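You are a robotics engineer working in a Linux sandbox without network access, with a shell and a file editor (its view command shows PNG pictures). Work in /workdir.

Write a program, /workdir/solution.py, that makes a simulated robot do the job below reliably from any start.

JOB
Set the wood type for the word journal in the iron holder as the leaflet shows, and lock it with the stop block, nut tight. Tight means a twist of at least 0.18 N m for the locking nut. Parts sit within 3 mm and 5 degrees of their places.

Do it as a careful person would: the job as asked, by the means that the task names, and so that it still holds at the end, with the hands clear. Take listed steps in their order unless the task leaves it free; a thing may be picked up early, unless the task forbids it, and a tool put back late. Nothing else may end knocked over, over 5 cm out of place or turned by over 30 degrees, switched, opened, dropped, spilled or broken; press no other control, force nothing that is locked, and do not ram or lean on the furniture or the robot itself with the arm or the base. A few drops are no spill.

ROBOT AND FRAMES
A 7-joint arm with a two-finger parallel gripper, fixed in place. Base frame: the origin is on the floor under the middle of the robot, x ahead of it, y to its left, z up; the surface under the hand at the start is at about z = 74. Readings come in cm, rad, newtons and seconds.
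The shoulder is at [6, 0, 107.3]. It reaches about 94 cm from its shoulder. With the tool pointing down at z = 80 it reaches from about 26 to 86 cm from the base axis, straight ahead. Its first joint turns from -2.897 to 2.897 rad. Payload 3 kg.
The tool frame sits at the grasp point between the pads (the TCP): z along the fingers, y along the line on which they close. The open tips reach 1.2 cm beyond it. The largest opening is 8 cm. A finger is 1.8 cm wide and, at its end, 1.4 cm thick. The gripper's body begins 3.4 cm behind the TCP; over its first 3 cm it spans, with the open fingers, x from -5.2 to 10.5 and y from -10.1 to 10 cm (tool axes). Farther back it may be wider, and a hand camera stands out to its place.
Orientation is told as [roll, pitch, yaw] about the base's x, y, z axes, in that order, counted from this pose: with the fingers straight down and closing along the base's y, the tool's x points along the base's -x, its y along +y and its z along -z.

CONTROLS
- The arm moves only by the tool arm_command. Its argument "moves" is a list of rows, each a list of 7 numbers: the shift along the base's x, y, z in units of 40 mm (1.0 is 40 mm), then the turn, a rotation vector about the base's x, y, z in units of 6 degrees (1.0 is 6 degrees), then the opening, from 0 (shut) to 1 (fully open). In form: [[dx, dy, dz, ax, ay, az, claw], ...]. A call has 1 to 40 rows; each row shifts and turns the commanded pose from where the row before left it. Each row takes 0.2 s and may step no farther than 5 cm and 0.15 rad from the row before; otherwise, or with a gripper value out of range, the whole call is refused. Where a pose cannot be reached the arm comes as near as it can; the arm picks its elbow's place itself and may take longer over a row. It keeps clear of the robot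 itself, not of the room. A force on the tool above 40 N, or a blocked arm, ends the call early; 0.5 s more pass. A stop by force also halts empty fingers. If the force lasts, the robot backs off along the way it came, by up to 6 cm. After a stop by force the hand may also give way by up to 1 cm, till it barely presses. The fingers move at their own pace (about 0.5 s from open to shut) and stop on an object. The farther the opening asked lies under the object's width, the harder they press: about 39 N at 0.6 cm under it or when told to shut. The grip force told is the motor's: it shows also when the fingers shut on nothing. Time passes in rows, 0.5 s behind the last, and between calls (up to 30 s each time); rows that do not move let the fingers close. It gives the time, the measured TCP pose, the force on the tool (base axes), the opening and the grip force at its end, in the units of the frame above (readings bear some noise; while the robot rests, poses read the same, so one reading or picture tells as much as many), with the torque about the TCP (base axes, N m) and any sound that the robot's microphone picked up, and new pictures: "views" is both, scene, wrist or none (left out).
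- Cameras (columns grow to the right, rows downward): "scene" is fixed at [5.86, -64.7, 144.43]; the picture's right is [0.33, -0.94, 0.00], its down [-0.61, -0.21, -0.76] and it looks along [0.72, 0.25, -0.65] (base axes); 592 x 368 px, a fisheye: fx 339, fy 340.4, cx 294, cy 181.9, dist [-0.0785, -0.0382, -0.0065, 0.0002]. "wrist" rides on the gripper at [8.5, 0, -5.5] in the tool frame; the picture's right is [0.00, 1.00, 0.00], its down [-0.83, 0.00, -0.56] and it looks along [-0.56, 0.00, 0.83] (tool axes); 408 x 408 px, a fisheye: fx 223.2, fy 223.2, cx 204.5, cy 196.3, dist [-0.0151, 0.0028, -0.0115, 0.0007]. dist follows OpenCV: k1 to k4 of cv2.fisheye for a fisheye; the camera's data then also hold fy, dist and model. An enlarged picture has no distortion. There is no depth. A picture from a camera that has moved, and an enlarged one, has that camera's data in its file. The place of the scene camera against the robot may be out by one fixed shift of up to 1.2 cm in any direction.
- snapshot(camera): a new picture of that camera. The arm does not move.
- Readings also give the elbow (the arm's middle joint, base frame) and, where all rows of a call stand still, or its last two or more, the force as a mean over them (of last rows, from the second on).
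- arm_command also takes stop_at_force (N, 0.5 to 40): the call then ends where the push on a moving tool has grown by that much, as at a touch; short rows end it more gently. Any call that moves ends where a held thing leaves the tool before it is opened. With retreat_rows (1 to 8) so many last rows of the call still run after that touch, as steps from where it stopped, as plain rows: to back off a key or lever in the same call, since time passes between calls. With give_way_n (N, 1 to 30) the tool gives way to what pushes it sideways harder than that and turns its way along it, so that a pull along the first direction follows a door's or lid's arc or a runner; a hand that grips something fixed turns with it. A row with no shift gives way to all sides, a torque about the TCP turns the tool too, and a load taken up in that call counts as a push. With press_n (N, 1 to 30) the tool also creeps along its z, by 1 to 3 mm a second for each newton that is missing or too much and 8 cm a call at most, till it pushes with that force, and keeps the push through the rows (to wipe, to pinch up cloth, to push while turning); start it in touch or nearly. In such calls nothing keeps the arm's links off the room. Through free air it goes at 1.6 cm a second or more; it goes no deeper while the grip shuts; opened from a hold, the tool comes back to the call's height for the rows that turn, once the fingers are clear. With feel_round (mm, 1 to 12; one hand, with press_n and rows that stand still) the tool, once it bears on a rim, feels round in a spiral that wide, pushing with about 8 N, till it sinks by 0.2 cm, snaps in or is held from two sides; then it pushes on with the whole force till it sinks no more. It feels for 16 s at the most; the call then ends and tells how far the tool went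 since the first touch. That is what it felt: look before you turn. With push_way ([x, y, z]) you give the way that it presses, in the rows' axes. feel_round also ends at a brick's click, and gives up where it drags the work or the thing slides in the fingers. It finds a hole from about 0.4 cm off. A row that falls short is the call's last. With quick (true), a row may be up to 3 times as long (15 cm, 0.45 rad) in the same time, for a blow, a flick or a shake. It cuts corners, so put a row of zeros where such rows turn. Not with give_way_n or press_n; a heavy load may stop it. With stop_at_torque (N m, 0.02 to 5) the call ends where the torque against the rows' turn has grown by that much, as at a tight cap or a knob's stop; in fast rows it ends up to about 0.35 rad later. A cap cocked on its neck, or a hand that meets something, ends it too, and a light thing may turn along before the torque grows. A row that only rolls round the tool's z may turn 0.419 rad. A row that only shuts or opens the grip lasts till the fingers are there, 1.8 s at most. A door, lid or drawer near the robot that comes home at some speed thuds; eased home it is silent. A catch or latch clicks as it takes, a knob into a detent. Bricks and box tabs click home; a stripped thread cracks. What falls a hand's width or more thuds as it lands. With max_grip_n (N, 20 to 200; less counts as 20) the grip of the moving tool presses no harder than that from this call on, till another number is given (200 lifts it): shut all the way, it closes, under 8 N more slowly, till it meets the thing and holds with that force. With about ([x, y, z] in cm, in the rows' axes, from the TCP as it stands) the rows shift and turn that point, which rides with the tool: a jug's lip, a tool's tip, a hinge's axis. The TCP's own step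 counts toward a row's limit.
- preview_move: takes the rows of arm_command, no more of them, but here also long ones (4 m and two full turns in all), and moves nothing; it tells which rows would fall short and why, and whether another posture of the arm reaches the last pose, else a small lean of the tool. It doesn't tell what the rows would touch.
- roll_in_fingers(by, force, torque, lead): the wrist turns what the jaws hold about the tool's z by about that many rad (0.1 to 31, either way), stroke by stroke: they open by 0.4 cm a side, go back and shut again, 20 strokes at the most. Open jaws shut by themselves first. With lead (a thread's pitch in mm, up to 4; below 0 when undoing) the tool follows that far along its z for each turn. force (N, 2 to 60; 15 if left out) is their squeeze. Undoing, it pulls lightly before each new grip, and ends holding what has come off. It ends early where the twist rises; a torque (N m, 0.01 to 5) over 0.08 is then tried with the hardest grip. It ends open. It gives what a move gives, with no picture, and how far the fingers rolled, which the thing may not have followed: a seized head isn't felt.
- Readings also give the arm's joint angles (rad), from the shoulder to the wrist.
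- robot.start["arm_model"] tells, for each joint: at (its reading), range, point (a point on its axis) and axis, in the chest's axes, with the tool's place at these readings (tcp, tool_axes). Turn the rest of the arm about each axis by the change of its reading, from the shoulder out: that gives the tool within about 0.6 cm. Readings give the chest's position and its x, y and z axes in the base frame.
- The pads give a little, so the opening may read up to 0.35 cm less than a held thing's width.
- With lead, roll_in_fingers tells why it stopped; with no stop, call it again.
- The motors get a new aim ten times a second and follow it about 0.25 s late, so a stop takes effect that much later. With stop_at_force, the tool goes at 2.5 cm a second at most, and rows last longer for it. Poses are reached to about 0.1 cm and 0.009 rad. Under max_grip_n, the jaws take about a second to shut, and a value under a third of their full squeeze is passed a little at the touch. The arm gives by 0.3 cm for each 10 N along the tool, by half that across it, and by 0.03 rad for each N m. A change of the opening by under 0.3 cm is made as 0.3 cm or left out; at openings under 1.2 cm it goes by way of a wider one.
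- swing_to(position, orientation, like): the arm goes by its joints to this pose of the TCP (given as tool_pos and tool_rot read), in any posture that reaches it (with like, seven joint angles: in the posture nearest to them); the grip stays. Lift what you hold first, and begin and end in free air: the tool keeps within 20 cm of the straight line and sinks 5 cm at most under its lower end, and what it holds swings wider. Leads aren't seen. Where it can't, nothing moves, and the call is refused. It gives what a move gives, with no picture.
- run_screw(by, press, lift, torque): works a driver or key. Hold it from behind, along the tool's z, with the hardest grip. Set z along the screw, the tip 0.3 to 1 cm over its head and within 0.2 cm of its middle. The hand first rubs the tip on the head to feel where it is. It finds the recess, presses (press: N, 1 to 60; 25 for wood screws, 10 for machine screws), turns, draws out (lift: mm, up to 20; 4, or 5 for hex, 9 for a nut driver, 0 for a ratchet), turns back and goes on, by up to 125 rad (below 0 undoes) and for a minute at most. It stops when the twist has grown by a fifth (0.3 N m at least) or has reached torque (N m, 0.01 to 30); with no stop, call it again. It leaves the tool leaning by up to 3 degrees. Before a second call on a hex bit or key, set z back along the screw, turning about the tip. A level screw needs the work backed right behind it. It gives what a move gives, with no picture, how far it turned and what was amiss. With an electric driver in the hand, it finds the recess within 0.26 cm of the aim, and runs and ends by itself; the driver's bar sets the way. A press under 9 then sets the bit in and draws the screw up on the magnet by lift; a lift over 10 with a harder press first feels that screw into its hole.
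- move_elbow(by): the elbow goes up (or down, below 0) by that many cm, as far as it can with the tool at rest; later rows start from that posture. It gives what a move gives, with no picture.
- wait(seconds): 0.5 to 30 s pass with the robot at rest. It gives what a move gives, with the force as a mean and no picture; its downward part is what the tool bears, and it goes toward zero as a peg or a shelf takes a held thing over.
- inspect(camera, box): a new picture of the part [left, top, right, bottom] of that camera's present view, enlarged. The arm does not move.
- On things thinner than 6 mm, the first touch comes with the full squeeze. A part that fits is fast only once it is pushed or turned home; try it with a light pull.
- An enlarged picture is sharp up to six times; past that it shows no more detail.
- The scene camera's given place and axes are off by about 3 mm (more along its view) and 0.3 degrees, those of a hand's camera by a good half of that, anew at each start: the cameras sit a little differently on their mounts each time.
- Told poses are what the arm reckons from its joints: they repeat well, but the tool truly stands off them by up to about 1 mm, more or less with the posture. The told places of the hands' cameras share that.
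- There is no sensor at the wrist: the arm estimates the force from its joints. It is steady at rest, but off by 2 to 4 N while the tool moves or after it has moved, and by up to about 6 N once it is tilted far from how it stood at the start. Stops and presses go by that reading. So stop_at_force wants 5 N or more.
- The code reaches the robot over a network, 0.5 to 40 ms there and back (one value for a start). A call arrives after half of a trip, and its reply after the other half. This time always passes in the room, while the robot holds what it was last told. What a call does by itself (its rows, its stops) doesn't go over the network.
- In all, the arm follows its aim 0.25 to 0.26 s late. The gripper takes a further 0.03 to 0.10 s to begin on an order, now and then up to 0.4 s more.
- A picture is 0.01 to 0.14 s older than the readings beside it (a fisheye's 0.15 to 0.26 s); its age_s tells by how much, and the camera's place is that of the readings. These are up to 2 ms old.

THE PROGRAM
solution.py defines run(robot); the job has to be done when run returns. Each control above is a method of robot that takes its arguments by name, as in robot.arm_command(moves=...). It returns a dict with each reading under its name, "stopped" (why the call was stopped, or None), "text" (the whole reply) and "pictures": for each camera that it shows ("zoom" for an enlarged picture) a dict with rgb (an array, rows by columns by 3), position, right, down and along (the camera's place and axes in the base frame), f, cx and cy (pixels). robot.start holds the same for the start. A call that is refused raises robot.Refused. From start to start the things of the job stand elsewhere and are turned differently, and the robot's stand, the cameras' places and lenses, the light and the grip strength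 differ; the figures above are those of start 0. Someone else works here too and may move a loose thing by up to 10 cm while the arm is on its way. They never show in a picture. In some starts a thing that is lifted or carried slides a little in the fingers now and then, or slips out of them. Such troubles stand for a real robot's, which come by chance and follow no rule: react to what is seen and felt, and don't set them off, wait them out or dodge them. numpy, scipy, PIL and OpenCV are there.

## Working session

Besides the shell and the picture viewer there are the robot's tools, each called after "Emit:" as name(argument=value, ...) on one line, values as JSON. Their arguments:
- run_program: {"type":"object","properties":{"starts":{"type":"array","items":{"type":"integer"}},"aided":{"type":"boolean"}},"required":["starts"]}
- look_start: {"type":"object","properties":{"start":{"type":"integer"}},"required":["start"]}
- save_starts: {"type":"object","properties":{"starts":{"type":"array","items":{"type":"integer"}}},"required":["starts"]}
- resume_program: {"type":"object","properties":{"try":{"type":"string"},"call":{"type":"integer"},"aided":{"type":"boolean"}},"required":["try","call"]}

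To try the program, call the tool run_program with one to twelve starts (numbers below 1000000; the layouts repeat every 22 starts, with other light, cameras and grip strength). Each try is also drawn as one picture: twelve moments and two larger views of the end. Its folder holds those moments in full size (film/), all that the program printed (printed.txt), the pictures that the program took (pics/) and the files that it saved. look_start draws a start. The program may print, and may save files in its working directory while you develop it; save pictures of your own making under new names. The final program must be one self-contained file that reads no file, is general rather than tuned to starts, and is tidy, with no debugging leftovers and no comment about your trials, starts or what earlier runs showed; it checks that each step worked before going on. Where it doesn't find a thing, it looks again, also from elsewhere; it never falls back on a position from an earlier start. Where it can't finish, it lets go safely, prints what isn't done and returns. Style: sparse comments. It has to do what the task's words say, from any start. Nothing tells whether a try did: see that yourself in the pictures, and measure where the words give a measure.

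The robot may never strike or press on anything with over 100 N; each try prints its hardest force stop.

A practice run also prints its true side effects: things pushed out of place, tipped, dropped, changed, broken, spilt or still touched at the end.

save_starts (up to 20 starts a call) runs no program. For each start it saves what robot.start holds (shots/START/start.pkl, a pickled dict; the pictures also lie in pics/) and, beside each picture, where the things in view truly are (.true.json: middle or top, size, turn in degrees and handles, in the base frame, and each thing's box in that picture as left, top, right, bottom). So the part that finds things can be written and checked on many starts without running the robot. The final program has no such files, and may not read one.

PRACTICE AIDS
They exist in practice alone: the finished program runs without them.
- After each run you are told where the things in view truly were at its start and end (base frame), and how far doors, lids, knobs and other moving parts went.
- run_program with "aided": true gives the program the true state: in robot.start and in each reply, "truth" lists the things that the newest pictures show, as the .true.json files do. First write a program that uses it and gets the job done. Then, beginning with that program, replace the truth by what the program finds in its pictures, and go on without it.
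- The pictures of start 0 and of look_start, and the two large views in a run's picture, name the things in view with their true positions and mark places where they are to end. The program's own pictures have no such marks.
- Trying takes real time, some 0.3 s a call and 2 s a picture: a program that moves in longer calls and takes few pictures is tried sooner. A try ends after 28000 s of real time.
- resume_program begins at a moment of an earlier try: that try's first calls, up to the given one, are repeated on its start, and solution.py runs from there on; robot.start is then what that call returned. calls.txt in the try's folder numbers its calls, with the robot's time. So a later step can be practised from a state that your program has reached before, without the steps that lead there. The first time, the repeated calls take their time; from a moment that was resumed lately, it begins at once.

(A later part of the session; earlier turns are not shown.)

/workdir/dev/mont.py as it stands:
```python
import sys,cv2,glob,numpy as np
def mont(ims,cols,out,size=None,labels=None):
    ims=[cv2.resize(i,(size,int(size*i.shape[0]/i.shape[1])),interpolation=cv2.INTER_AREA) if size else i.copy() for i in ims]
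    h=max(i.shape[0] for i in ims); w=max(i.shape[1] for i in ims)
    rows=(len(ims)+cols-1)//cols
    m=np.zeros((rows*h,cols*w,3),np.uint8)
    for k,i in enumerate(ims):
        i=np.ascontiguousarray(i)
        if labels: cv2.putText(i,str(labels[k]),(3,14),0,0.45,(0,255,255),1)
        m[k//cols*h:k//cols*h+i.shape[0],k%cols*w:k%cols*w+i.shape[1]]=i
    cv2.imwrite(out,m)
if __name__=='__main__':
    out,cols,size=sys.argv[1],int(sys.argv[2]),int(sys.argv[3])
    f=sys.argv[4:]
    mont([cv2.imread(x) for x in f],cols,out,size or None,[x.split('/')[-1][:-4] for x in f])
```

View /workdir/runs/031_start5007/film.png

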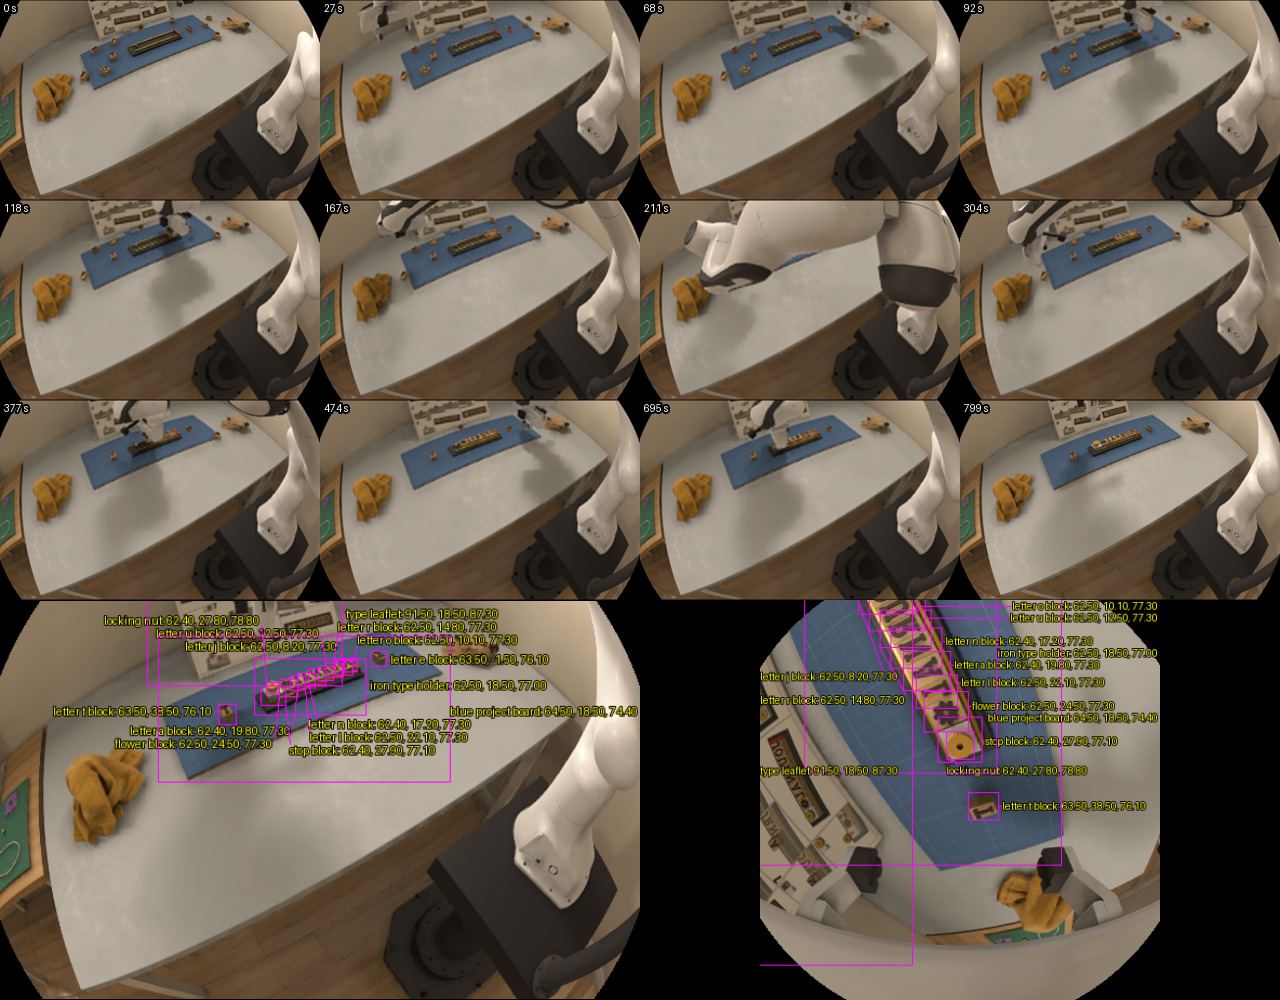

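Emit:
run_program(starts=[5011,5012,5013,5014,5015,5016,5017,5018,5019,5020,5021])

```text
start 5011: the program ran to its end; ended at 641 s after 352 calls; force stops 0; side effects: none; picture: runs/032_start5011/film.png
truly, at the start (base frame, cm): letter j block middle [62.2, -33.8, 76.1], turned -63.0 degrees; letter o block middle [55.3, 29.5, 76.1], turned -4.0 degrees; letter u block middle [75.5, -32.2, 76.1], turned -164.0 degrees; letter r block middle [73.3, 23.2, 76.1], turned 116.0 degrees; letter n block middle [70.9, -3.7, 76.1], turned -134.0 degrees; letter a block middle [65.8, 25.6, 76.1], turned -169.0 degrees; letter l block middle [78.5, 19.7, 75.2], turned -86.0 degrees; flower block middle [49.4, -29.8, 75.2], turned 26.0 degrees; stop block middle [77.6, -2.3, 75.6], turned 36.0 degrees; locking nut middle [75.3, -10.4, 75.6], turned 165.0 degrees; letter t block middle [63.5, 18.5, 76.1], turned -90.0 degrees; iron type holder middle [62.5, -1.5, 77.0], turned -90.0 degrees; blue project board middle [64.5, -1.5, 74.4], turned -90.0 degrees
truly, at the end (base frame, cm): letter j block middle [62.5, -11.8, 77.3], turned -90.0 degrees; letter o block middle [62.5, -9.9, 77.3], turned -90.0 degrees; letter u block middle [62.5, -7.5, 77.3], turned -90.0 degrees; letter r block middle [62.5, -5.1, 77.3], turned -90.0 degrees; letter n block middle [62.5, -2.7, 77.3], turned -90.0 degrees; letter a block middle [62.5, -0.1, 77.3], turned -90.0 degrees; letter l block middle [62.4, 2.1, 77.3], turned -90.0 degrees; flower block middle [62.4, 4.5, 77.3], turned 90.0 degrees; stop block middle [62.4, 7.8, 77.1], turned 90.0 degrees; locking nut middle [62.4, 7.8, 78.8], turned -158.0 degrees; iron type holder middle [62.4, -1.5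, 77.0], turned -90.0 degrees; letter t block middle [63.5, 18.5, 76.1], turned -90.0 degrees; blue project board middle [64.5, -1.5, 74.4], turned -90.0 degrees; type leaflet middle [91.5, -1.5, 87.3], turned -90.0 degrees; letter e block middle [63.5, -21.5, 76.1], turned -90.0 degrees
The type is set and locked.

start 5012: the program ran to its end; ended at 686 s after 428 calls; force stops 0; side effects: none; picture: runs/032_start5012/film.png
truly, at the start (base frame, cm): letter j block middle [72.9, -37.5, 75.2], turned 98.0 degrees; letter o block middle [56.8, 16.6, 76.1], turned -44.0 degrees; letter u block middle [70.4, -26.7, 76.1], turned -176.0 degrees; letter r block middle [72.4, 32.6, 75.7], turned 50.0 degrees; letter n block middle [78.0, -19.2, 75.7], turned 103.0 degrees; letter a block middle [64.0, 22.8, 76.1], turned -108.0 degrees; letter l block middle [73.8, 21.0, 76.1], turned 148.0 degrees; flower block middle [57.5, -31.4, 76.1], turned -14.0 degrees; stop block middle [71.2, 11.7, 75.9], turned -90.0 degrees; locking nut middle [71.0, 6.4, 75.6], turned 10.0 degrees; brown muslin middle [56.0, -53.3, 76.6], its own corners [[53.9, -53.8, 74.1], [57.5, -61.0, 74.8], [53.3, -47.5, 79.5], [59.1, -41.4, 74.1]], 13% lying open
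truly, at the end (base frame, cm): letter j block middle [62.5, -11.9, 77.3], turned -90.0 degrees; letter o block middle [62.5, -9.9, 77.3], turned -90.0 degrees; letter u block middle [62.5, -7.5, 77.3], turned -90.0 degrees; letter r block middle [62.5, -5.2, 77.3], turned -90.0 degrees; letter n block middle [62.5, -2.8, 77.3], turned -90.0 degrees; letter a block middle [62.5, -0.2, 77.3], turned -90.0 degrees; letter l block middle [62.5, 2.1, 77.3], turned -90.0 degrees; flower block middle [62.5, 4.4, 77.3], turned -90.0 degrees; stop block middle [62.5, 7.7, 77.1], turned -90.0 degrees; locking nut middle [62.5, 7.8, 78.8], turned 40.0 degrees; iron type holder middle [62.5, -1.5, 77.0], turned -90.0 degrees; letter t block middle [63.5, 18.5, 76.1], turned -90.0 degrees; blue project board middle [64.5, -1.5, 74.4], turned -90.0 degrees; type leaflet middle [90.7, -1.7, 87.3], turned -90.0 degrees; letter e block middle [63.5, -21.5, 76.1], turned -90.0 degrees
While setting the flower block: stopped in row 9: the held thing left the tool; the commanded pose is now the measured one.
While setting the nut: the fingers did not get it.
The type is set and locked.

start 5013: the program ran to its end; ended at 274 s after 292 calls; force stops 0; side effects: none; picture: runs/032_start5013/film.png
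truly, at the start (base frame, cm): letter j block middle [74.3, -9.1, 76.1], turned -36.0 degrees; letter o block middle [56.9, 43.4, 76.1], turned 97.0 degrees; letter u block middle [77.2, -15.7, 75.7], turned 49.0 degrees; letter r block middle [80.7, 44.8, 75.2], turned 80.0 degrees; letter n block middle [75.7, -0.9, 76.1], turned 79.0 degrees; letter a block middle [56.2, 51.3, 76.1], turned -12.0 degrees; letter l block middle [75.1, 23.7, 76.1], turned -43.0 degrees; flower block middle [47.6, -7.7, 75.2], turned -142.0 degrees; stop block middle [78.4, 12.7, 75.5], turned 160.0 degrees; locking nut middle [70.3, 30.9, 75.6], turned -65.0 degrees; brown muslin middle [56.0, -33.3, 76.6], its own corners [[53.9, -33.8, 74.1], [57.5, -41.0, 74.8], [53.3, -27.4, 79.5], [59.1, -21.4, 74.1]], 13% lying open; letter e block middle [63.5, -1.5, 76.1], turned -90.0 degrees
truly, at the end (base frame, cm): letter j block middle [62.5, 8.2, 77.3], turned -90.0 degrees; letter o block middle [62.5, 10.1, 77.3], turned 90.0 degrees; letter u block middle [62.5, 12.6, 77.3], turned -90.0 degrees; letter r block middle [88.6, 43.8, 75.2], turned 80.0 degrees; letter n block middle [75.7, -0.9, 76.1], turned 79.0 degrees; letter a block middle [56.2, 51.3, 76.1], turned -12.0 degrees; letter l block middle [75.1, 23.7, 76.1], turned -43.0 degrees; flower block middle [47.6, -7.7, 75.2], turned -142.0 degrees; stop block middle [78.4, 12.7, 75.5], turned 160.0 degrees; locking nut middle [70.3, 30.9, 75.6], turned -65.0 degrees; iron type holder middle [62.5, 18.5, 77.0], turned -90.0 degrees; blue project board middle [64.5, 18.5, 74.4], turned -90.0 degrees; letter e block middle [63.5, -1.5, 76.1], turned -90.0 degrees; letter t block middle [63.5, 38.5, 76.1], turned -90.0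 degrees; type leaflet middle [91.5, 18.5, 87.3], turned -90.0 degrees
While setting the R block: it no longer lies where it was seen.
While setting the R block: the hand has no room to take it.
While setting the R block: the hand has no room to take it.
While setting the R block: the hand has no room to take it.
While setting the R block: the hand has no room to take it.
While setting the R block: the hand has no room to take it.
While setting the R block: the hand has no room to take it.
While setting the R block: the hand has no room to take it.
While setting the R block: the hand has no room to take it.
While setting the R block: the hand has no room to take it.
Gave up: the R block could not be set.
Not set: the R block, the N block, the A block, the L block, the flower block, the stop block, the nut.

start 5014: the program ran to its end; ended at 702 s after 400 calls; force stops 0; side effects: none; picture: runs/032_start5014/film.png
truly, at the start (base frame, cm): letter j block middle [74.7, -19.2, 76.1], turned -151.0 degrees; letter o block middle [68.3, 49.5, 75.2], turned 160.0 degrees; letter u block middle [82.7, -16.5, 75.7], turned -152.0 degrees; letter r block middle [79.2, 48.4, 75.1], turned -118.0 degrees; letter n block middle [80.5, -8.8, 76.1], turned 19.0 degrees; letter a block middle [60.2, 44.5, 76.1], turned -60.0 degrees; letter l block middle [74.3, 13.3, 76.1], turned 46.0 degrees; flower block middle [55.7, -11.6, 75.7], turned -63.0 degrees; stop block middle [79.4, 23.7, 75.9], turned 93.0 degrees; locking nut middle [71.7, 29.0, 75.6], turned 100.0 degrees; letter e block middle [68.5, -6.5, 76.1], turned -90.0 degrees; iron type holder middle [67.5, 13.5, 77.0], turned -90.0 degrees; blue project board middle [69.5, 13.5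, 74.4], turned -90.0 degrees
truly, at the end (base frame, cm): letter j block middle [67.5, 3.1, 77.3], turned -90.0 degrees; letter o block middle [67.5, 5.1, 77.3], turned 90.0 degrees; letter u block middle [67.5, 7.5, 77.3], turned -90.0 degrees; letter r block middle [67.5, 9.8, 77.3], turned -90.0 degrees; letter n block middle [67.5, 12.2, 77.3], turned -90.0 degrees; letter a block middle [67.5, 14.8, 77.3], turned -90.0 degrees; letter l block middle [67.5, 17.1, 77.3], turned -90.0 degrees; flower block middle [67.5, 19.5, 77.3], turned -90.0 degrees; stop block middle [67.4, 22.7, 77.1], turned 90.0 degrees; locking nut middle [67.5, 22.8, 78.8], turned 88.0 degrees; iron type holder middle [67.5, 13.5, 77.0], turned -90.0 degrees; letter t block middle [68.5, 33.5, 76.1], turned -90.0 degrees; blue project board middle [69.5, 13.5, 74.4], turned -90.0 degrees; type leaflet middle [95.1, 11.1, 87.3], turned -91.0 degrees; letter e block middle [68.5, -6.5, 76.1], turned -90.0 degrees
The type is set and locked.

start 5015: the program ran to its end; ended at 692 s after 412 calls; force stops 0; side effects: none; picture: runs/032_start5015/film.png
truly, at the start (base frame, cm): letter j block middle [64.4, -8.6, 76.1], turned -3.0 degrees; letter o block middle [56.6, 52.9, 75.7], turned 172.0 degrees; letter u block middle [78.6, -11.7, 75.6], turned -60.0 degrees; letter r block middle [73.1, 44.7, 76.1], turned 86.0 degrees; letter n block middle [72.3, 11.6, 76.1], turned 141.0 degrees; letter a block middle [67.6, 55.1, 75.2], turned 104.0 degrees; letter l block middle [69.6, 16.3, 76.1], turned 100.0 degrees; flower block middle [54.4, -11.3, 76.1], turned -85.0 degrees; stop block middle [69.9, 29.4, 75.9], turned -36.0 degrees; locking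 nut middle [75.7, 39.3, 75.6], turned 56.0 degrees; letter e block middle [63.5, -1.5, 76.1], turned -90.0 degrees; iron type holder middle [62.5, 18.5, 77.0], turned -90.0 degrees; blue project board middle [64.5, 18.5, 74.4], turned -90.0 degrees; type leaflet middle [89.6, 15.2, 87.3], turned -88.0 degrees; letter t block middle [63.5, 38.5, 76.1], turned -90.0 degrees
truly, at the end (base frame, cm): letter j block middle [62.5, 8.2, 77.3], turned -90.0 degrees; letter o block middle [62.4, 10.1, 77.3], turned 90.0 degrees; letter u block middle [62.5, 12.5, 77.3], turned -90.0 degrees; letter r block middle [62.4, 14.8, 77.3], turned -90.0 degrees; letter n block middle [62.4, 17.2, 77.3], turned -90.0 degrees; letter a block middle [62.4, 19.8, 77.3], turned -90.0 degrees; letter l block middle [62.4, 22.1, 77.3], turned -90.0 degrees; flower block middle [62.4, 24.5, 77.3], turned -90.0 degrees; stop block middle [62.4, 27.7, 77.1], turned -90.0 degrees; locking nut middle [62.4, 27.8, 78.8], turned 99.0 degrees; iron type holder middle [62.4, 18.5, 77.0], turned -90.0 degrees; letter t block middle [63.5, 38.5, 76.1], turned -90.0 degrees; blue project board middle [64.5, 18.5, 74.4], turned -90.0 degrees; type leaflet middle [89.6, 15.2, 87.3], turned -88.0 degrees; letter e block middle [63.5, -1.5, 76.1], turned -90.0 degrees
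While setting the A block: stopped in row 8: the held thing left the tool; the commanded pose is now the measured one.
The type is set and locked.

start 5016: the program ran to its end; ended at 628 s after 345 calls; force stops 0; side effects: none; picture: runs/032_start5016/film.png
truly, at the start (base frame, cm): letter j block middle [72.1, 42.3, 76.1], turned 145.0 degrees; letter o block middle [23.7, 66.3, 76.1], turned -7.0 degrees; letter u block middle [79.1, 41.0, 75.2], turned 63.0 degrees; letter r block middle [34.2, 80.8, 76.1], turned -149.0 degrees; letter n block middle [65.8, 47.0, 76.1], turned -110.0 degrees; letter a block middle [23.3, 73.6, 76.1], turned 164.0 degrees; letter l block middle [55.6, 50.4, 76.1], turned 22.0 degrees; flower block middle [64.8, 23.8, 76.1], turned 45.0 degrees; stop block middle [62.2, 52.8, 75.9], turned -167.0 degrees; locking nut middle [41.4, 69.1, 75.6], turned -116.0 degrees; letter t block middle [31.8, 65.1, 76.1], turned -45.0 degrees; iron type holder middle [45.3, 50.2, 77.0], turned -45.0 degrees; blue project board middle [46.7, 51.6, 74.4], turned -45.0 degrees
truly, at the end (base frame, cm): letter j block middle [52.6, 42.9, 77.3], turned -45.0 degrees; letter o block middle [51.2, 44.3, 77.3], turned -45.0 degrees; letter u block middle [49.5, 45.9, 77.3], turned -45.0 degrees; letter r block middle [47.8, 47.6, 77.3], turned -45.0 degrees; letter n block middle [46.2, 49.3, 77.3], turned -45.0 degrees; letter a block middle [44.3, 51.1, 77.3], turned -45.0 degrees; letter l block middle [42.7, 52.8, 77.3], turned -45.0 degrees; flower block middle [41.0, 54.4, 77.3], turned 135.0 degrees; stop block middle [38.7, 56.8, 77.1], turned -45.0 degrees; locking nut middle [38.7, 56.8, 78.8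], turned -93.0 degrees; iron type holder middle [45.3, 50.2, 77.0], turned -45.0 degrees; letter t block middle [31.8, 65.0, 76.1], turned -45.0 degrees; blue project board middle [46.7, 51.6, 74.4], turned -45.0 degrees; type leaflet middle [61.8, 73.9, 87.3], turned -45.0 degrees
The type is set and locked.

start 5017: the program ran to its end; ended at 652 s after 367 calls; force stops 0; side effects: none; picture: runs/032_start5017/film.png
truly, at the start (base frame, cm): letter j block middle [80.3, -22.2, 75.2], turned 30.0 degrees; letter o block middle [60.8, 34.6, 76.1], turned 167.0 degrees; letter u block middle [63.3, -35.2, 75.2], turned 41.0 degrees; letter r block middle [78.3, 31.7, 75.2], turned -5.0 degrees; letter n block middle [78.1, -12.6, 75.7], turned 30.0 degrees; letter a block middle [54.8, 26.9, 76.1], turned 25.0 degrees; letter l block middle [78.4, -4.8, 75.2], turned 83.0 degrees; flower block middle [53.4, -17.0, 76.1], turned 10.0 degrees; stop block middle [75.9, 19.1, 75.9], turned 67.0 degrees; locking nut middle [69.0, 3.4, 75.6], turned -46.0 degrees; brown muslin middle [56.0, -48.3, 76.6], its own corners [[53.9, -48.8, 74.1], [57.5, -56.0, 74.8], [53.3, -42.5, 79.5], [59.1, -36.4, 74.1]], 13% lying open; letter e block middle [63.5, -16.5, 76.1], turned -90.0 degrees
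truly, at the end (base frame, cm): letter j block middle [62.5, -6.9, 77.3], turned -90.0 degrees; letter o block middle [62.5, -4.9, 77.3], turned 90.0 degrees; letter u block middle [62.5, -2.5, 77.3], turned -90.0 degrees; letter r block middle [62.4, -0.2, 77.3], turned -90.0 degrees; letter n block middle [62.4, 2.2, 77.3], turned -90.0 degrees; letter a block middle [62.5, 4.8, 77.3], turned -90.0 degrees; letter l block middle [62.5, 7.1, 77.3], turned -90.0 degrees; flower block middle [62.5, 9.4, 77.3], turned 90.0 degrees; stop block middle [62.5, 12.7, 77.1], turned 90.0 degrees; locking nut middle [62.4, 12.8, 78.8], turned -11.0 degrees; iron type holder middle [62.5, 3.5, 77.0], turned -90.0 degrees; letter t block middle [63.5, 23.5, 76.1], turned -90.0 degrees; blue project board middle [64.5, 3.5, 74.4], turned -90.0 degrees; type leaflet middle [91.5, 3.5, 87.3], turned -90.0 degrees; letter e block middle [63.5, -16.5, 76.1], turned -90.0 degrees
The type is set and locked.

start 5018: the program ran to its end; ended at 600 s after 350 calls; force stops 0; side effects: none; picture: runs/032_start5018/film.png
truly, at the start (base frame, cm): letter j block middle [66.1, -22.8, 76.1], turned -172.0 degrees; letter o block middle [65.3, 28.0, 76.1], turned -54.0 degrees; letter u block middle [68.6, -28.1, 76.1], turned 94.0 degrees; letter r block middle [81.4, 30.7, 75.2], turned 73.0 degrees; letter n block middle [74.1, -5.1, 76.1], turned 69.0 degrees; letter a block middle [64.7, 34.4, 76.1], turned -98.0 degrees; letter l block middle [70.8, 14.6, 76.1], turned -58.0 degrees; flower block middle [58.3, -28.8, 76.1], turned -2.0 degrees; stop block middle [77.9, 7.6, 75.5], turned 93.0 degrees; locking nut middle [75.3, 1.4, 75.6], turned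 -91.0 degrees; brown muslin middle [56.0, -48.3, 76.6], its own corners [[53.9, -48.8, 74.1], [57.5, -56.0, 74.8], [53.3, -42.5, 79.5], [59.1, -36.4, 74.1]], 13% lying open
truly, at the end (base frame, cm): letter j block middle [62.5, -6.9, 77.3], turned -90.0 degrees; letter o block middle [62.5, -5.0, 77.3], turned -90.0 degrees; letter u block middle [62.5, -2.5, 77.3], turned -90.0 degrees; letter r block middle [62.5, -0.2, 77.3], turned -90.0 degrees; letter n block middle [62.5, 2.2, 77.3], turned -90.0 degrees; letter a block middle [62.4, 4.8, 77.3], turned -90.0 degrees; letter l block middle [62.4, 7.1, 77.3], turned -90.0 degrees; flower block middle [62.5, 9.4, 77.3], turned 90.0 degrees; stop block middle [62.5, 12.8, 77.1], turned 90.0 degrees; locking nut middle [62.4, 12.8, 78.8], turned -45.0 degrees; iron type holder middle [62.4, 3.4, 77.0], turned -90.0 degrees; letter t block middle [63.5, 23.5, 76.1], turned -90.0 degrees; blue project board middle [64.5, 3.5, 74.4], turned -90.0 degrees; type leaflet middle [90.9, 1.6, 87.3], turned -90.0 degrees; letter e block middle [63.5, -16.5, 76.1], turned -90.0 degrees
The type is set and locked.

start 5019: the program ran to its end; ended at 649 s after 353 calls; force stops 0; side effects: none; picture: runs/032_start5019/film.png
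truly, at the start (base frame, cm): letter j block middle [68.2, 43.6, 76.1], turned -72.0 degrees; letter u block middle [70.3, 26.5, 75.2], turned -52.0 degrees; letter r block middle [24.8, 82.2, 76.1], turned -51.0 degrees; letter n block middle [67.5, 50.3, 75.2], turned -122.0 degrees; letter a block middle [22.1, 62.9, 76.1], turned -60.0 degrees; letter l block middle [37.3, 69.1, 76.1], turned -93.0 degrees; flower block middle [60.1, 24.1, 75.8], turned 70.0 degrees; stop block middle [41.8, 76.0, 75.0], turned -48.0 degrees; locking nut middle [49.9, 63.8, 75.6], turned -78.0 degrees; letter e block middle [56.6, 40.3, 76.1], turned -45.0 degrees; brown muslin middle [73.8, 12.5, 76.6], its own corners [[72.6, 10.7, 74.1], [80.3, 8.1, 74.8], [67.7, 14.7, 79.5], [67.6, 23.2, 74.1]], 13% lying open
truly, at the end (base frame, cm): letter j block middle [49.0, 46.4, 77.3], turned -45.0 degrees; letter o block middle [47.7, 47.7, 77.3], turned -45.0 degrees; letter u block middle [45.9, 49.4, 77.3], turned -45.0 degrees; letter r block middle [44.3, 51.1, 77.3], turned -45.0 degrees; letter n block middle [42.6, 52.8, 77.3], turned -45.0 degrees; letter a block middle [40.8, 54.6, 77.3], turned -45.0 degrees; letter l block middle [39.1, 56.2, 77.3], turned -45.0 degrees; flower block middle [37.5, 57.9, 77.3], turned 135.0 degrees; stop block middle [35.1, 60.2, 77.1], turned 135.0 degrees; locking nut middle [35.1, 60.3, 78.8], turned -52.0 degrees; iron type holder middle [41.7, 53.7, 77.0], turned -45.0 degrees; letter t block middle [28.3, 68.6, 76.1], turned -45.0 degrees; blue project board middle [43.1, 55.1, 74.4], turned -45.0 degrees; type leaflet middle [62.2, 74.2, 87.3], turned -45.0 degrees; letter e block middle [56.6, 40.3, 76.1], turned -45.0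 degrees
The type is set and locked.

start 5020: the program ran to its end; ended at 870 s after 914 calls; force stops 0; side effects: none; picture: runs/032_start5020/film.png
truly, at the start (base frame, cm): letter j block middle [80.7, -0.8, 75.2], turned -94.0 degrees; letter o block middle [57.5, 61.1, 76.1], turned 54.0 degrees; letter u block middle [65.8, -9.5, 75.2], turned -18.0 degrees; letter r block middle [71.9, 60.1, 76.1], turned -103.0 degrees; letter n block middle [74.8, 10.5, 76.1], turned -173.0 degrees; letter a block middle [54.9, 55.4, 76.1], turned -166.0 degrees; letter l block middle [79.5, 26.9, 75.2], turned -175.0 degrees; flower block middle [56.9, -3.4, 76.1], turned -148.0 degrees; stop block middle [70.2, 39.5, 75.9], turned 98.0 degrees; locking nut middle [75.8, 21.8, 75.6], turned -90.0 degrees; brown muslin middle [56.0, -23.3, 76.6], its own corners [[53.9, -23.8, 74.1], [57.5, -31.0, 74.8], [53.3, -17.5, 79.5], [59.1, -11.4, 74.1]], 13% lying open; letter e block middle [63.5, 8.5, 76.1], turned -90.0 degrees
truly, at the end (base frame, cm): letter j block middle [62.5, 18.1, 77.3], turned -90.0 degrees; letter o block middle [62.5, 20.1, 77.3], turned 90.0 degrees; letter u block middle [62.5, 22.5, 77.3], turned -90.0 degrees; letter r block middle [62.5, 24.8, 77.3], turned -90.0 degrees; letter n block middle [62.5, 27.2, 77.3], turned -90.0 degrees; letter a block middle [62.5, 29.8, 77.3], turned -90.0 degrees; letter l block middle [62.5, 32.1, 77.3], turned -90.0 degrees; flower block middle [62.5, 34.4, 77.3], turned -90.0 degrees; stop block middle [62.5, 37.7, 77.1], turned 90.0 degrees; locking nut middle [62.5, 37.8, 78.8], turned -59.0 degrees; iron type holder middle [62.5, 28.5, 77.0], turned -90.0 degrees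; blue project board middle [64.5, 28.5, 74.4], turned -90.0 degrees; letter t block middle [63.5, 48.5, 76.1], turned -90.0 degrees; letter e block middle [63.5, 8.5, 76.1], turned -90.0 degrees; type leaflet middle [91.5, 28.5, 87.3], turned -90.0 degrees
While setting the nut: it came off the stud.
While setting the nut: the hand has no room to take it.
While setting the nut: the hand has no room to take it.
While setting the nut: the hand has no room to take it.
While setting the nut: the hand has no room to take it.
While setting the nut: the hand has no room to take it.
While setting the nut: the hand has no room to take it.
While setting the nut: the hand has no room to take it.
While setting the nut: the hand has no room to take it.
While setting the nut: the hand has no room to take it.
Gave up: the nut could not be set.
Not set: the nut.

start 5021: the program ran to its end; ended at 895 s after 550 calls; force stops 0; side effects: none; picture: runs/032_start5021/film.png
truly, at the start (base frame, cm): letter j block middle [61.5, 30.8, 76.1], turned 116.0 degrees; letter o block middle [18.4, 72.7, 75.6], turned -156.0 degrees; letter u block middle [75.9, 43.1, 75.2], turned -150.0 degrees; letter r block middle [36.2, 77.5, 76.1], turned 57.0 degrees; letter n block middle [48.5, 66.6, 76.1], turned 122.0 degrees; letter a block middle [27.7, 74.8, 76.1], turned 94.0 degrees; letter l block middle [43.1, 64.0, 76.1], turned -139.0 degrees; flower block middle [45.7, 19.3, 75.2], turned -140.0 degrees; stop block middle [53.0, 57.2, 75.9], turned -144.0 degrees; locking nut middle [41.2, 72.9, 75.6], turned -8.0 degrees; iron type holder middle [45.3, 50.2, 77.0], turned -45.0 degrees; blue project board middle [46.7, 51.6, 74.4], turned -45.0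 degrees; letter t block middle [31.8, 65.1, 76.1], turned -45.0 degrees; letter e block middle [60.1, 36.8, 76.1], turned -45.0 degrees
truly, at the end (base frame, cm): letter j block middle [52.6, 42.9, 77.3], turned -45.0 degrees; letter o block middle [51.2, 44.2, 77.3], turned -45.0 degrees; letter u block middle [49.5, 45.9, 77.3], turned -45.0 degrees; letter r block middle [47.9, 47.6, 77.3], turned -45.0 degrees; letter n block middle [46.2, 49.3, 77.3], turned -45.0 degrees; letter a block middle [44.3, 51.1, 77.3], turned -45.0 degrees; letter l block middle [42.7, 52.7, 77.3], turned -45.0 degrees; flower block middle [41.1, 54.4, 77.3], turned -45.0 degrees; stop block middle [38.7, 56.8, 77.1], turned -45.0 degrees; locking nut middle [38.7, 56.8, 78.8], turned 17.0 degrees; iron type holder middle [45.3, 50.2, 77.0], turned -45.0 degrees; letter t block middle [31.8, 65.0, 76.1], turned -45.0 degrees; blue project board middle [46.7, 51.6, 74.4], turned -45.0 degrees; type leaflet middle [65.2, 69.3, 87.3], turned -44.0 degrees; letter e block middle [60.1, 36.8, 76.1], turned -45.0 degrees
While setting the O block: stopped in row 12: the held thing left the tool; the commanded pose is now the measured one.
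While setting the O block: the fingers did not get it.
While setting the A block: stopped in row 6: the held thing left the tool; the commanded pose is now the measured one.
While setting the A block: stopped in row 5: the held thing left the tool; the commanded pose is now the measured one.
The type is set and locked.
```

```bash
cd /workdir; cmp solution.py final_candidate.py && echo same; grep -n '#\|"""' solution.py | cut -c1-150; grep -n "^import\|^from\|sleep\|imwrite\|np.save\|pickle" solution.py
```

```text
same
1:"""Sets the word JOURNAL and the flower in the type holder, and locks them with the stop block and the nut."""
9:# Lengths are in cm, angles in rad.
66:        """Below 0 inside."""
85:# ---------------------------------------------------------------- pictures
88:    """A picture and its camera; mount corrects the camera's told place, gain its colour cast."""
129:        """Pixels to the cm at that point."""
170:# ---------------------------------------------------------------- shapes of the things
186:    """Rings (outer ones anticlockwise) drawn out from z0 to z1."""
211:            # Where it runs out past the camera, the points along its edges stand in for its corners.
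224:    """Prisms stacked along z."""
232:        """A picture of which prism, counted from 1, shows where."""
240:        """Visible edge points (own frame), their outward normals in the picture and their sorts (0: a crease)."""
267:# Width of each block, and the outline of its mirrored letter as x,y in tenths of a mm.
295:    """A loose thing. Its own frame, at its middle, is the holder's once it is set."""
301:        """How far it reaches below its middle."""
305:        """How far its face is turned from up; the stop block has two."""
309:        """How far it is from lying flat on some side."""
341:# The holder's frame lies on the board under its middle, x toward the red end.
356:    """Where a part belongs, in the holder's frame."""
369:    """The hand's parts that hide things from its camera."""
374:# ---------------------------------------------------------------- fitting shapes to edges
377:    """How far along each normal the picture's edge lies, and how clear it is (0 to 1)."""
395:    # Colour ratios shift an edge toward its darker side, so it is placed by the plain colour step.
405:    """Adjusts parameters till the edges lie on those of the pictures.
409:    """
444:# ---------------------------------------------------------------- recognising the loose things
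476:    """How well each pixel suits wood, ink and brass, from -1 to 1."""
490:    """Turns in which a thing may lie: face up, or else tipped, on a side or face down."""
503:    """For each (kind, turn), the place near point where its colours suit the picture best."""
519:    """The part as it fits the pictures; spread is how far it may shift along and turn about the axes."""
530:    """The area (cm2) that the part explains, and the area that it takes up."""
548:    """Readings of the wooden or brass thing near point, the best first."""
568:    """How much each pixel looks like the stop block's hole; scale is in pixels to the cm."""
578:    """Readings of the stop block, sought from its hole, the best first."""
621:# ---------------------------------------------------------------- finding the board, the holder and the leaflet
627:    """A picture redrawn as from straight above, on the level of a point; scale is in pixels to the cm."""
639:        """Where the boxes stand or hide the level."""
655:        """How far inside the mask each point lies."""
659:        """The connected patches of at least so many cm2, the largest first."""
665:        """The least rectangle round a patch, as a flat box with its x along the longer side."""
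678:    """The factors that make the table beside the board grey."""
697:    """The holder's frame, from its red end and the rails that run from it; None if they don't show."""
715:    """The standing leaflet, from the marks on it that two pictures share; none if there are too few."""
748:    """The heaps of cloth beside the board, taken to rise evenly from their outlines."""
762:    """The points at which the values are highest."""
770:# ---------------------------------------------------------------- the arm
778:    """A step went wrong and may be tried again."""
782:    """The tool turned by yaw and leaning about its closing line; a lean over 0 raises the camera."""
791:    """The tool's tip from straight down, and its roll from the arm's own heading, within the wrist's range."""
798:    """How far the arm is from being stretched out; below 0 it can't take that pose."""
806:    """So many points, evenly spaced, along the line through the given ones; the first is left out."""
817:    """Poses from start to goal, a row apart, that keep the wrist within its range."""
856:        """Returns whether the arm went all the way."""
877:        """Joint friction leaves the tool a little short of a pose; this makes up for it."""
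893:        """An enlarged picture of so many cm round a point."""
904:# ---------------------------------------------------------------- what stands where, and room for the hand
926:    """The loose parts are told in the base frame, the seated ones in the holder's."""
943:        """The height of what a part lies on at that point."""
955:        """Whether the hand, and the points of what it carries, are well clear of everything."""
960:        """Points by way of which a carried part passes over as few things as it can."""
972:        """A way between two poses: level if it is free, else higher and farther from the leaflet."""
985:# ---------------------------------------------------------------- choosing views, grasps and places to set down
991:    """Tool poses from which the camera sees the point from about that direction, the best first."""
1015:    """How wide the part is between the jaws."""
1020:    """The grasp at that pose with its cost, or None where the hand has no room or the arm no reach."""
1037:    """The tool's pose that puts a part so held in its seat, taking the turn of it that suits the arm best."""
1047:    """How far over a part's middle the TCP is: the tips stay over the rails, or over the nut's hub."""
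1052:    """Grasps from straight over the face, across the channel, with which the part can be seated; the best first."""
1057:    # A narrow block is held off centre, so that the fingers don't stand out toward the one before it.
1071:    """Directions in which the jaws may close on a part, each with its cost."""
1085:    """The lean at which to set a part so held down as upright as it gets: (cost, lean, height of the TCP)."""
1097:    """Grasps of any sort, to stand a part up or bring it into the open; the best first."""
1118:    """Tool poses that set the held part down on a free spot of the board, the best first."""
1140:# ---------------------------------------------------------------- looking
1143:    """Something was sought everywhere in vain."""
1166:        """On long ways round the elbow drifts to one side; this brings it back up, well away from everything."""
1173:        """Turns the camera on a point from about that direction; returns whether there is room and reach for it."""
1184:        """Directions to look from: above, the robot's side, and the two ends of the board."""
1219:        """Returns whether the holder stands elsewhere than was known."""
1236:        """Corrects the holder's place (x, y, yaw) and the camera's mount; returns whether they fit the pictures."""
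1256:        """Looks at the holder from several sides, to place both it and the camera exactly."""
1271:        """Returns its pictures. Where it isn't found, all the room behind the board stays out of bounds."""
1295:        """Brings what is known of the loose things round a point up to date; returns the picture."""
1324:        """A picture of that place, with the known things round it left out, but for those under it."""
1331:        """The part that the pictures show at that point, if any; a block on its side is one not seen elsewhere."""
1342:        """The part fitted as lying flat on what is under it, or None if it is too far from that."""
1359:        """Looks closely where a part was seen; returns what lies there now."""
1379:        """Adds a picture from another side, which tells how far away the part lies and how it leans."""
1392:        """Looks about ever more widely, pausing each time with how doubtful a reading must be to get a closer look."""
1428:# ---------------------------------------------------------------- handling
1447:    """Whether a part, told in the holder's frame, sits in its place."""
1451:    # A letter with a gap before it is pushed home by the next block; the stud centres the stop block and the nut.
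1462:        """The best grasp that the arm reaches and that hasn't failed before."""
1497:        """Raises the held part till it clears the stud and whatever lies about; a far stretched arm draws in."""
1509:        """Opens the fingers a little and lifts them clear."""
1523:        """Sets the held part on a free spot of the board, as upright as the grasp allows."""
1537:        """Brings a part into the open, or else a neighbour that is in the hand's way."""
1551:        """Finds the held part in the fingers, down which it may have slid, and the holder under it."""
1567:        """Brings the held part just over its place, so far aside; returns the tool's pose for sitting there."""
1583:        """Moves gently down to the goal; returns how far above it the tool ends."""
1595:        """Lowers the held block between the rails and slides it up to the one before."""
1609:        """Lowers the held part till it is so high over its seat; where it catches, the hand feels for the way."""
1636:        """The part as it sits in the holder, in the holder's frame."""
1646:        """Where one of these parts is out of place, it and all after it count as loose again."""
1657:        """Runs the nut down the stud till it has twice stood more than the twist asked for."""
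1680:        """Gets the hand clear and empty, and finds out how the holder and the row stand."""
1701:        """Seats the part, or does one thing that has to come first."""
2:import contextlib
3:import itertools
5:import cv2
6:import numpy as np
7:from scipy.spatial.transform import Rotation
```

```bash
cd /workdir; grep -n -B6 -A14 "roll_in" runs/032_start5020/calls.txt | head -90; ls runs/032_start5020/pics | wc -l; ls runs/032_start5020/film; cat dev/debug.py; cat dev/pics.py
```

```text
370-370 513.1 s arm_command
371-371 514.0 s arm_command
372-372 515.0 s arm_command
373-373 515.9 s arm_command
374-374 516.9 s arm_command
375-375 519.2 s arm_command
376:376 580.6 s roll_in_fingers
377-377 581.5 s arm_command
378:378 640.7 s roll_in_fingers
379-379 641.7 s arm_command
380:380 675.3 s roll_in_fingers
381-381 676.3 s arm_command
382:382 719.7 s roll_in_fingers
383-383 721.1 s arm_command
384-384 721.9 s arm_command
385-385 723.1 s arm_command
386-386 723.2 s preview_move
387-387 723.2 s preview_move
388-388 723.3 s preview_move
389-389 723.3 s preview_move
390-390 725.6 s arm_command
391-391 725.7 s inspect
392-392 725.8 s inspect
393-393 725.9 s preview_move
394-394 725.9 s preview_move
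395-395 726.0 s preview_move
396-396 726.0 s preview_move
512
00_0s.png
01_25s.png
02_64s.png
03_90s.png
04_135s.png
05_168s.png
06_241s.png
07_300s.png
08_419s.png
09_581s.png
10_801s.png
11_870s.png
import pickle, traceback, sys, time
LOG, TRUTH, STATE = [], {}, {}
OUT = open('trace.txt', 'w', buffering=1)
def rnd(x):
    if isinstance(x, (float, np.floating)): return round(float(x), 2)
    if isinstance(x, (np.ndarray, list, tuple)): return str(np.round(np.array(x, float), 2).tolist()).replace(' ', '')
    return x
def trace(*a):
    print('%5.1f' % STATE['arm'].reading['t'], *[rnd(x) for x in a], file=OUT)
_print = print
def print(*a, **k):
    _print(*a, **k)
    if 'file' not in k: _print('%5.1f' % STATE['arm'].reading['t'], '!!', *a, file=OUT)
def short(n): return {'flower block':'flower','stop block':'stop','locking nut':'nut'}.get(n) or (n.split()[1].upper() if n.startswith('letter') else n)
def note(r):
    t = r.get('truth') or []
    for x in (t['things'] if isinstance(t, dict) else t): TRUTH[short(x['name'])] = x
class Spy:
    def __init__(s, robot): s.robot, s.start, s.Refused = robot, robot.start, robot.Refused; note(s.start)
    def __getattr__(s, name):
        def call(**k):
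            r = getattr(s.robot, name)(**k); note(r); STATE['calls'] = STATE.get('calls', 0) + 1
            if 'joint angles' in r: STATE.setdefault('J', []).append([r['t'], *r['joint angles'], r['elbow'][2]])
            if name == 'preview_move' and 'would fall short' in r: print('      preview:', repr(r['text'])[:130], file=OUT)
            if r.get('stopped') and 'stop_at_force' not in k: print('      stopped:', r['stopped'], r.get('force'), 'call', STATE['calls'], file=OUT)
            odd = {k: v for k, v in r.items() if any(w in k for w in ('sound', 'heard', 'micro', 'amiss'))}
            if odd: print('      sound:', odd, file=OUT)
            for p in r['pictures'].values():
                a = STATE['arm']; z = dict(p); z.update(tag='%.0f' % a.reading['t'], pose=(a.tool.p, a.tool.R), width=a.width, truth=dict(TRUTH), mount=(a.mount.p, a.mount.R), holder=(STATE['w'].bench.holder.p, STATE['w'].bench.holder.R), gain=a.gain, call=STATE['calls']); LOG.append(z)
            return r
        return call
_init = Setter.__init__
def init(self, robot):
    _init(self, robot); STATE['arm'] = self.arm; STATE['w'] = self
Setter.__init__ = init
_run = run
def run(robot):
    t0 = time.time()
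    if 'wrist' not in robot.start['pictures']:
        w = robot.start['gripper_width'] / 8
        robot.start = robot.arm_command(moves=[[0, 0, .3, 0, 0, 0, w]] * 3 + [[0, 0, .8, 0, 0, 0, 1]] * 5, views='wrist')
    try: _run(Spy(robot))
    except Exception: traceback.print_exc(file=sys.stdout); traceback.print_exc(file=OUT)
    print('calls', STATE.get('calls'), 'pics', len(LOG), 'real', round(time.time() - t0), file=OUT)
    J = np.array(STATE['J']); np.save('joints.npy', J); print('joints', rnd(J.min(0)), rnd(J.max(0)), file=OUT)
    pickle.dump(LOG, open('log.pkl', 'wb'))
import sys,pickle
sys.path.insert(0,'/workdir/dev')
from mont import mont
# pics.py run t0 t1 [cols size]
run,t0,t1=sys.argv[1],float(sys.argv[2]),float(sys.argv[3])
cols,size=(int(sys.argv[4]),int(sys.argv[5])) if len(sys.argv)>4 else (5,300)
L=[(i,z) for i,z in enumerate(pickle.load(open(f'/workdir/runs/{run}/log.pkl','rb'))) if t0<=float(z['tag'])<=t1]
mont([z['rgb'][...,::-1] for i,z in L][:40],cols,'/tmp/a.png',size,[f"{i} t{z['tag']}" for i,z in L])
```

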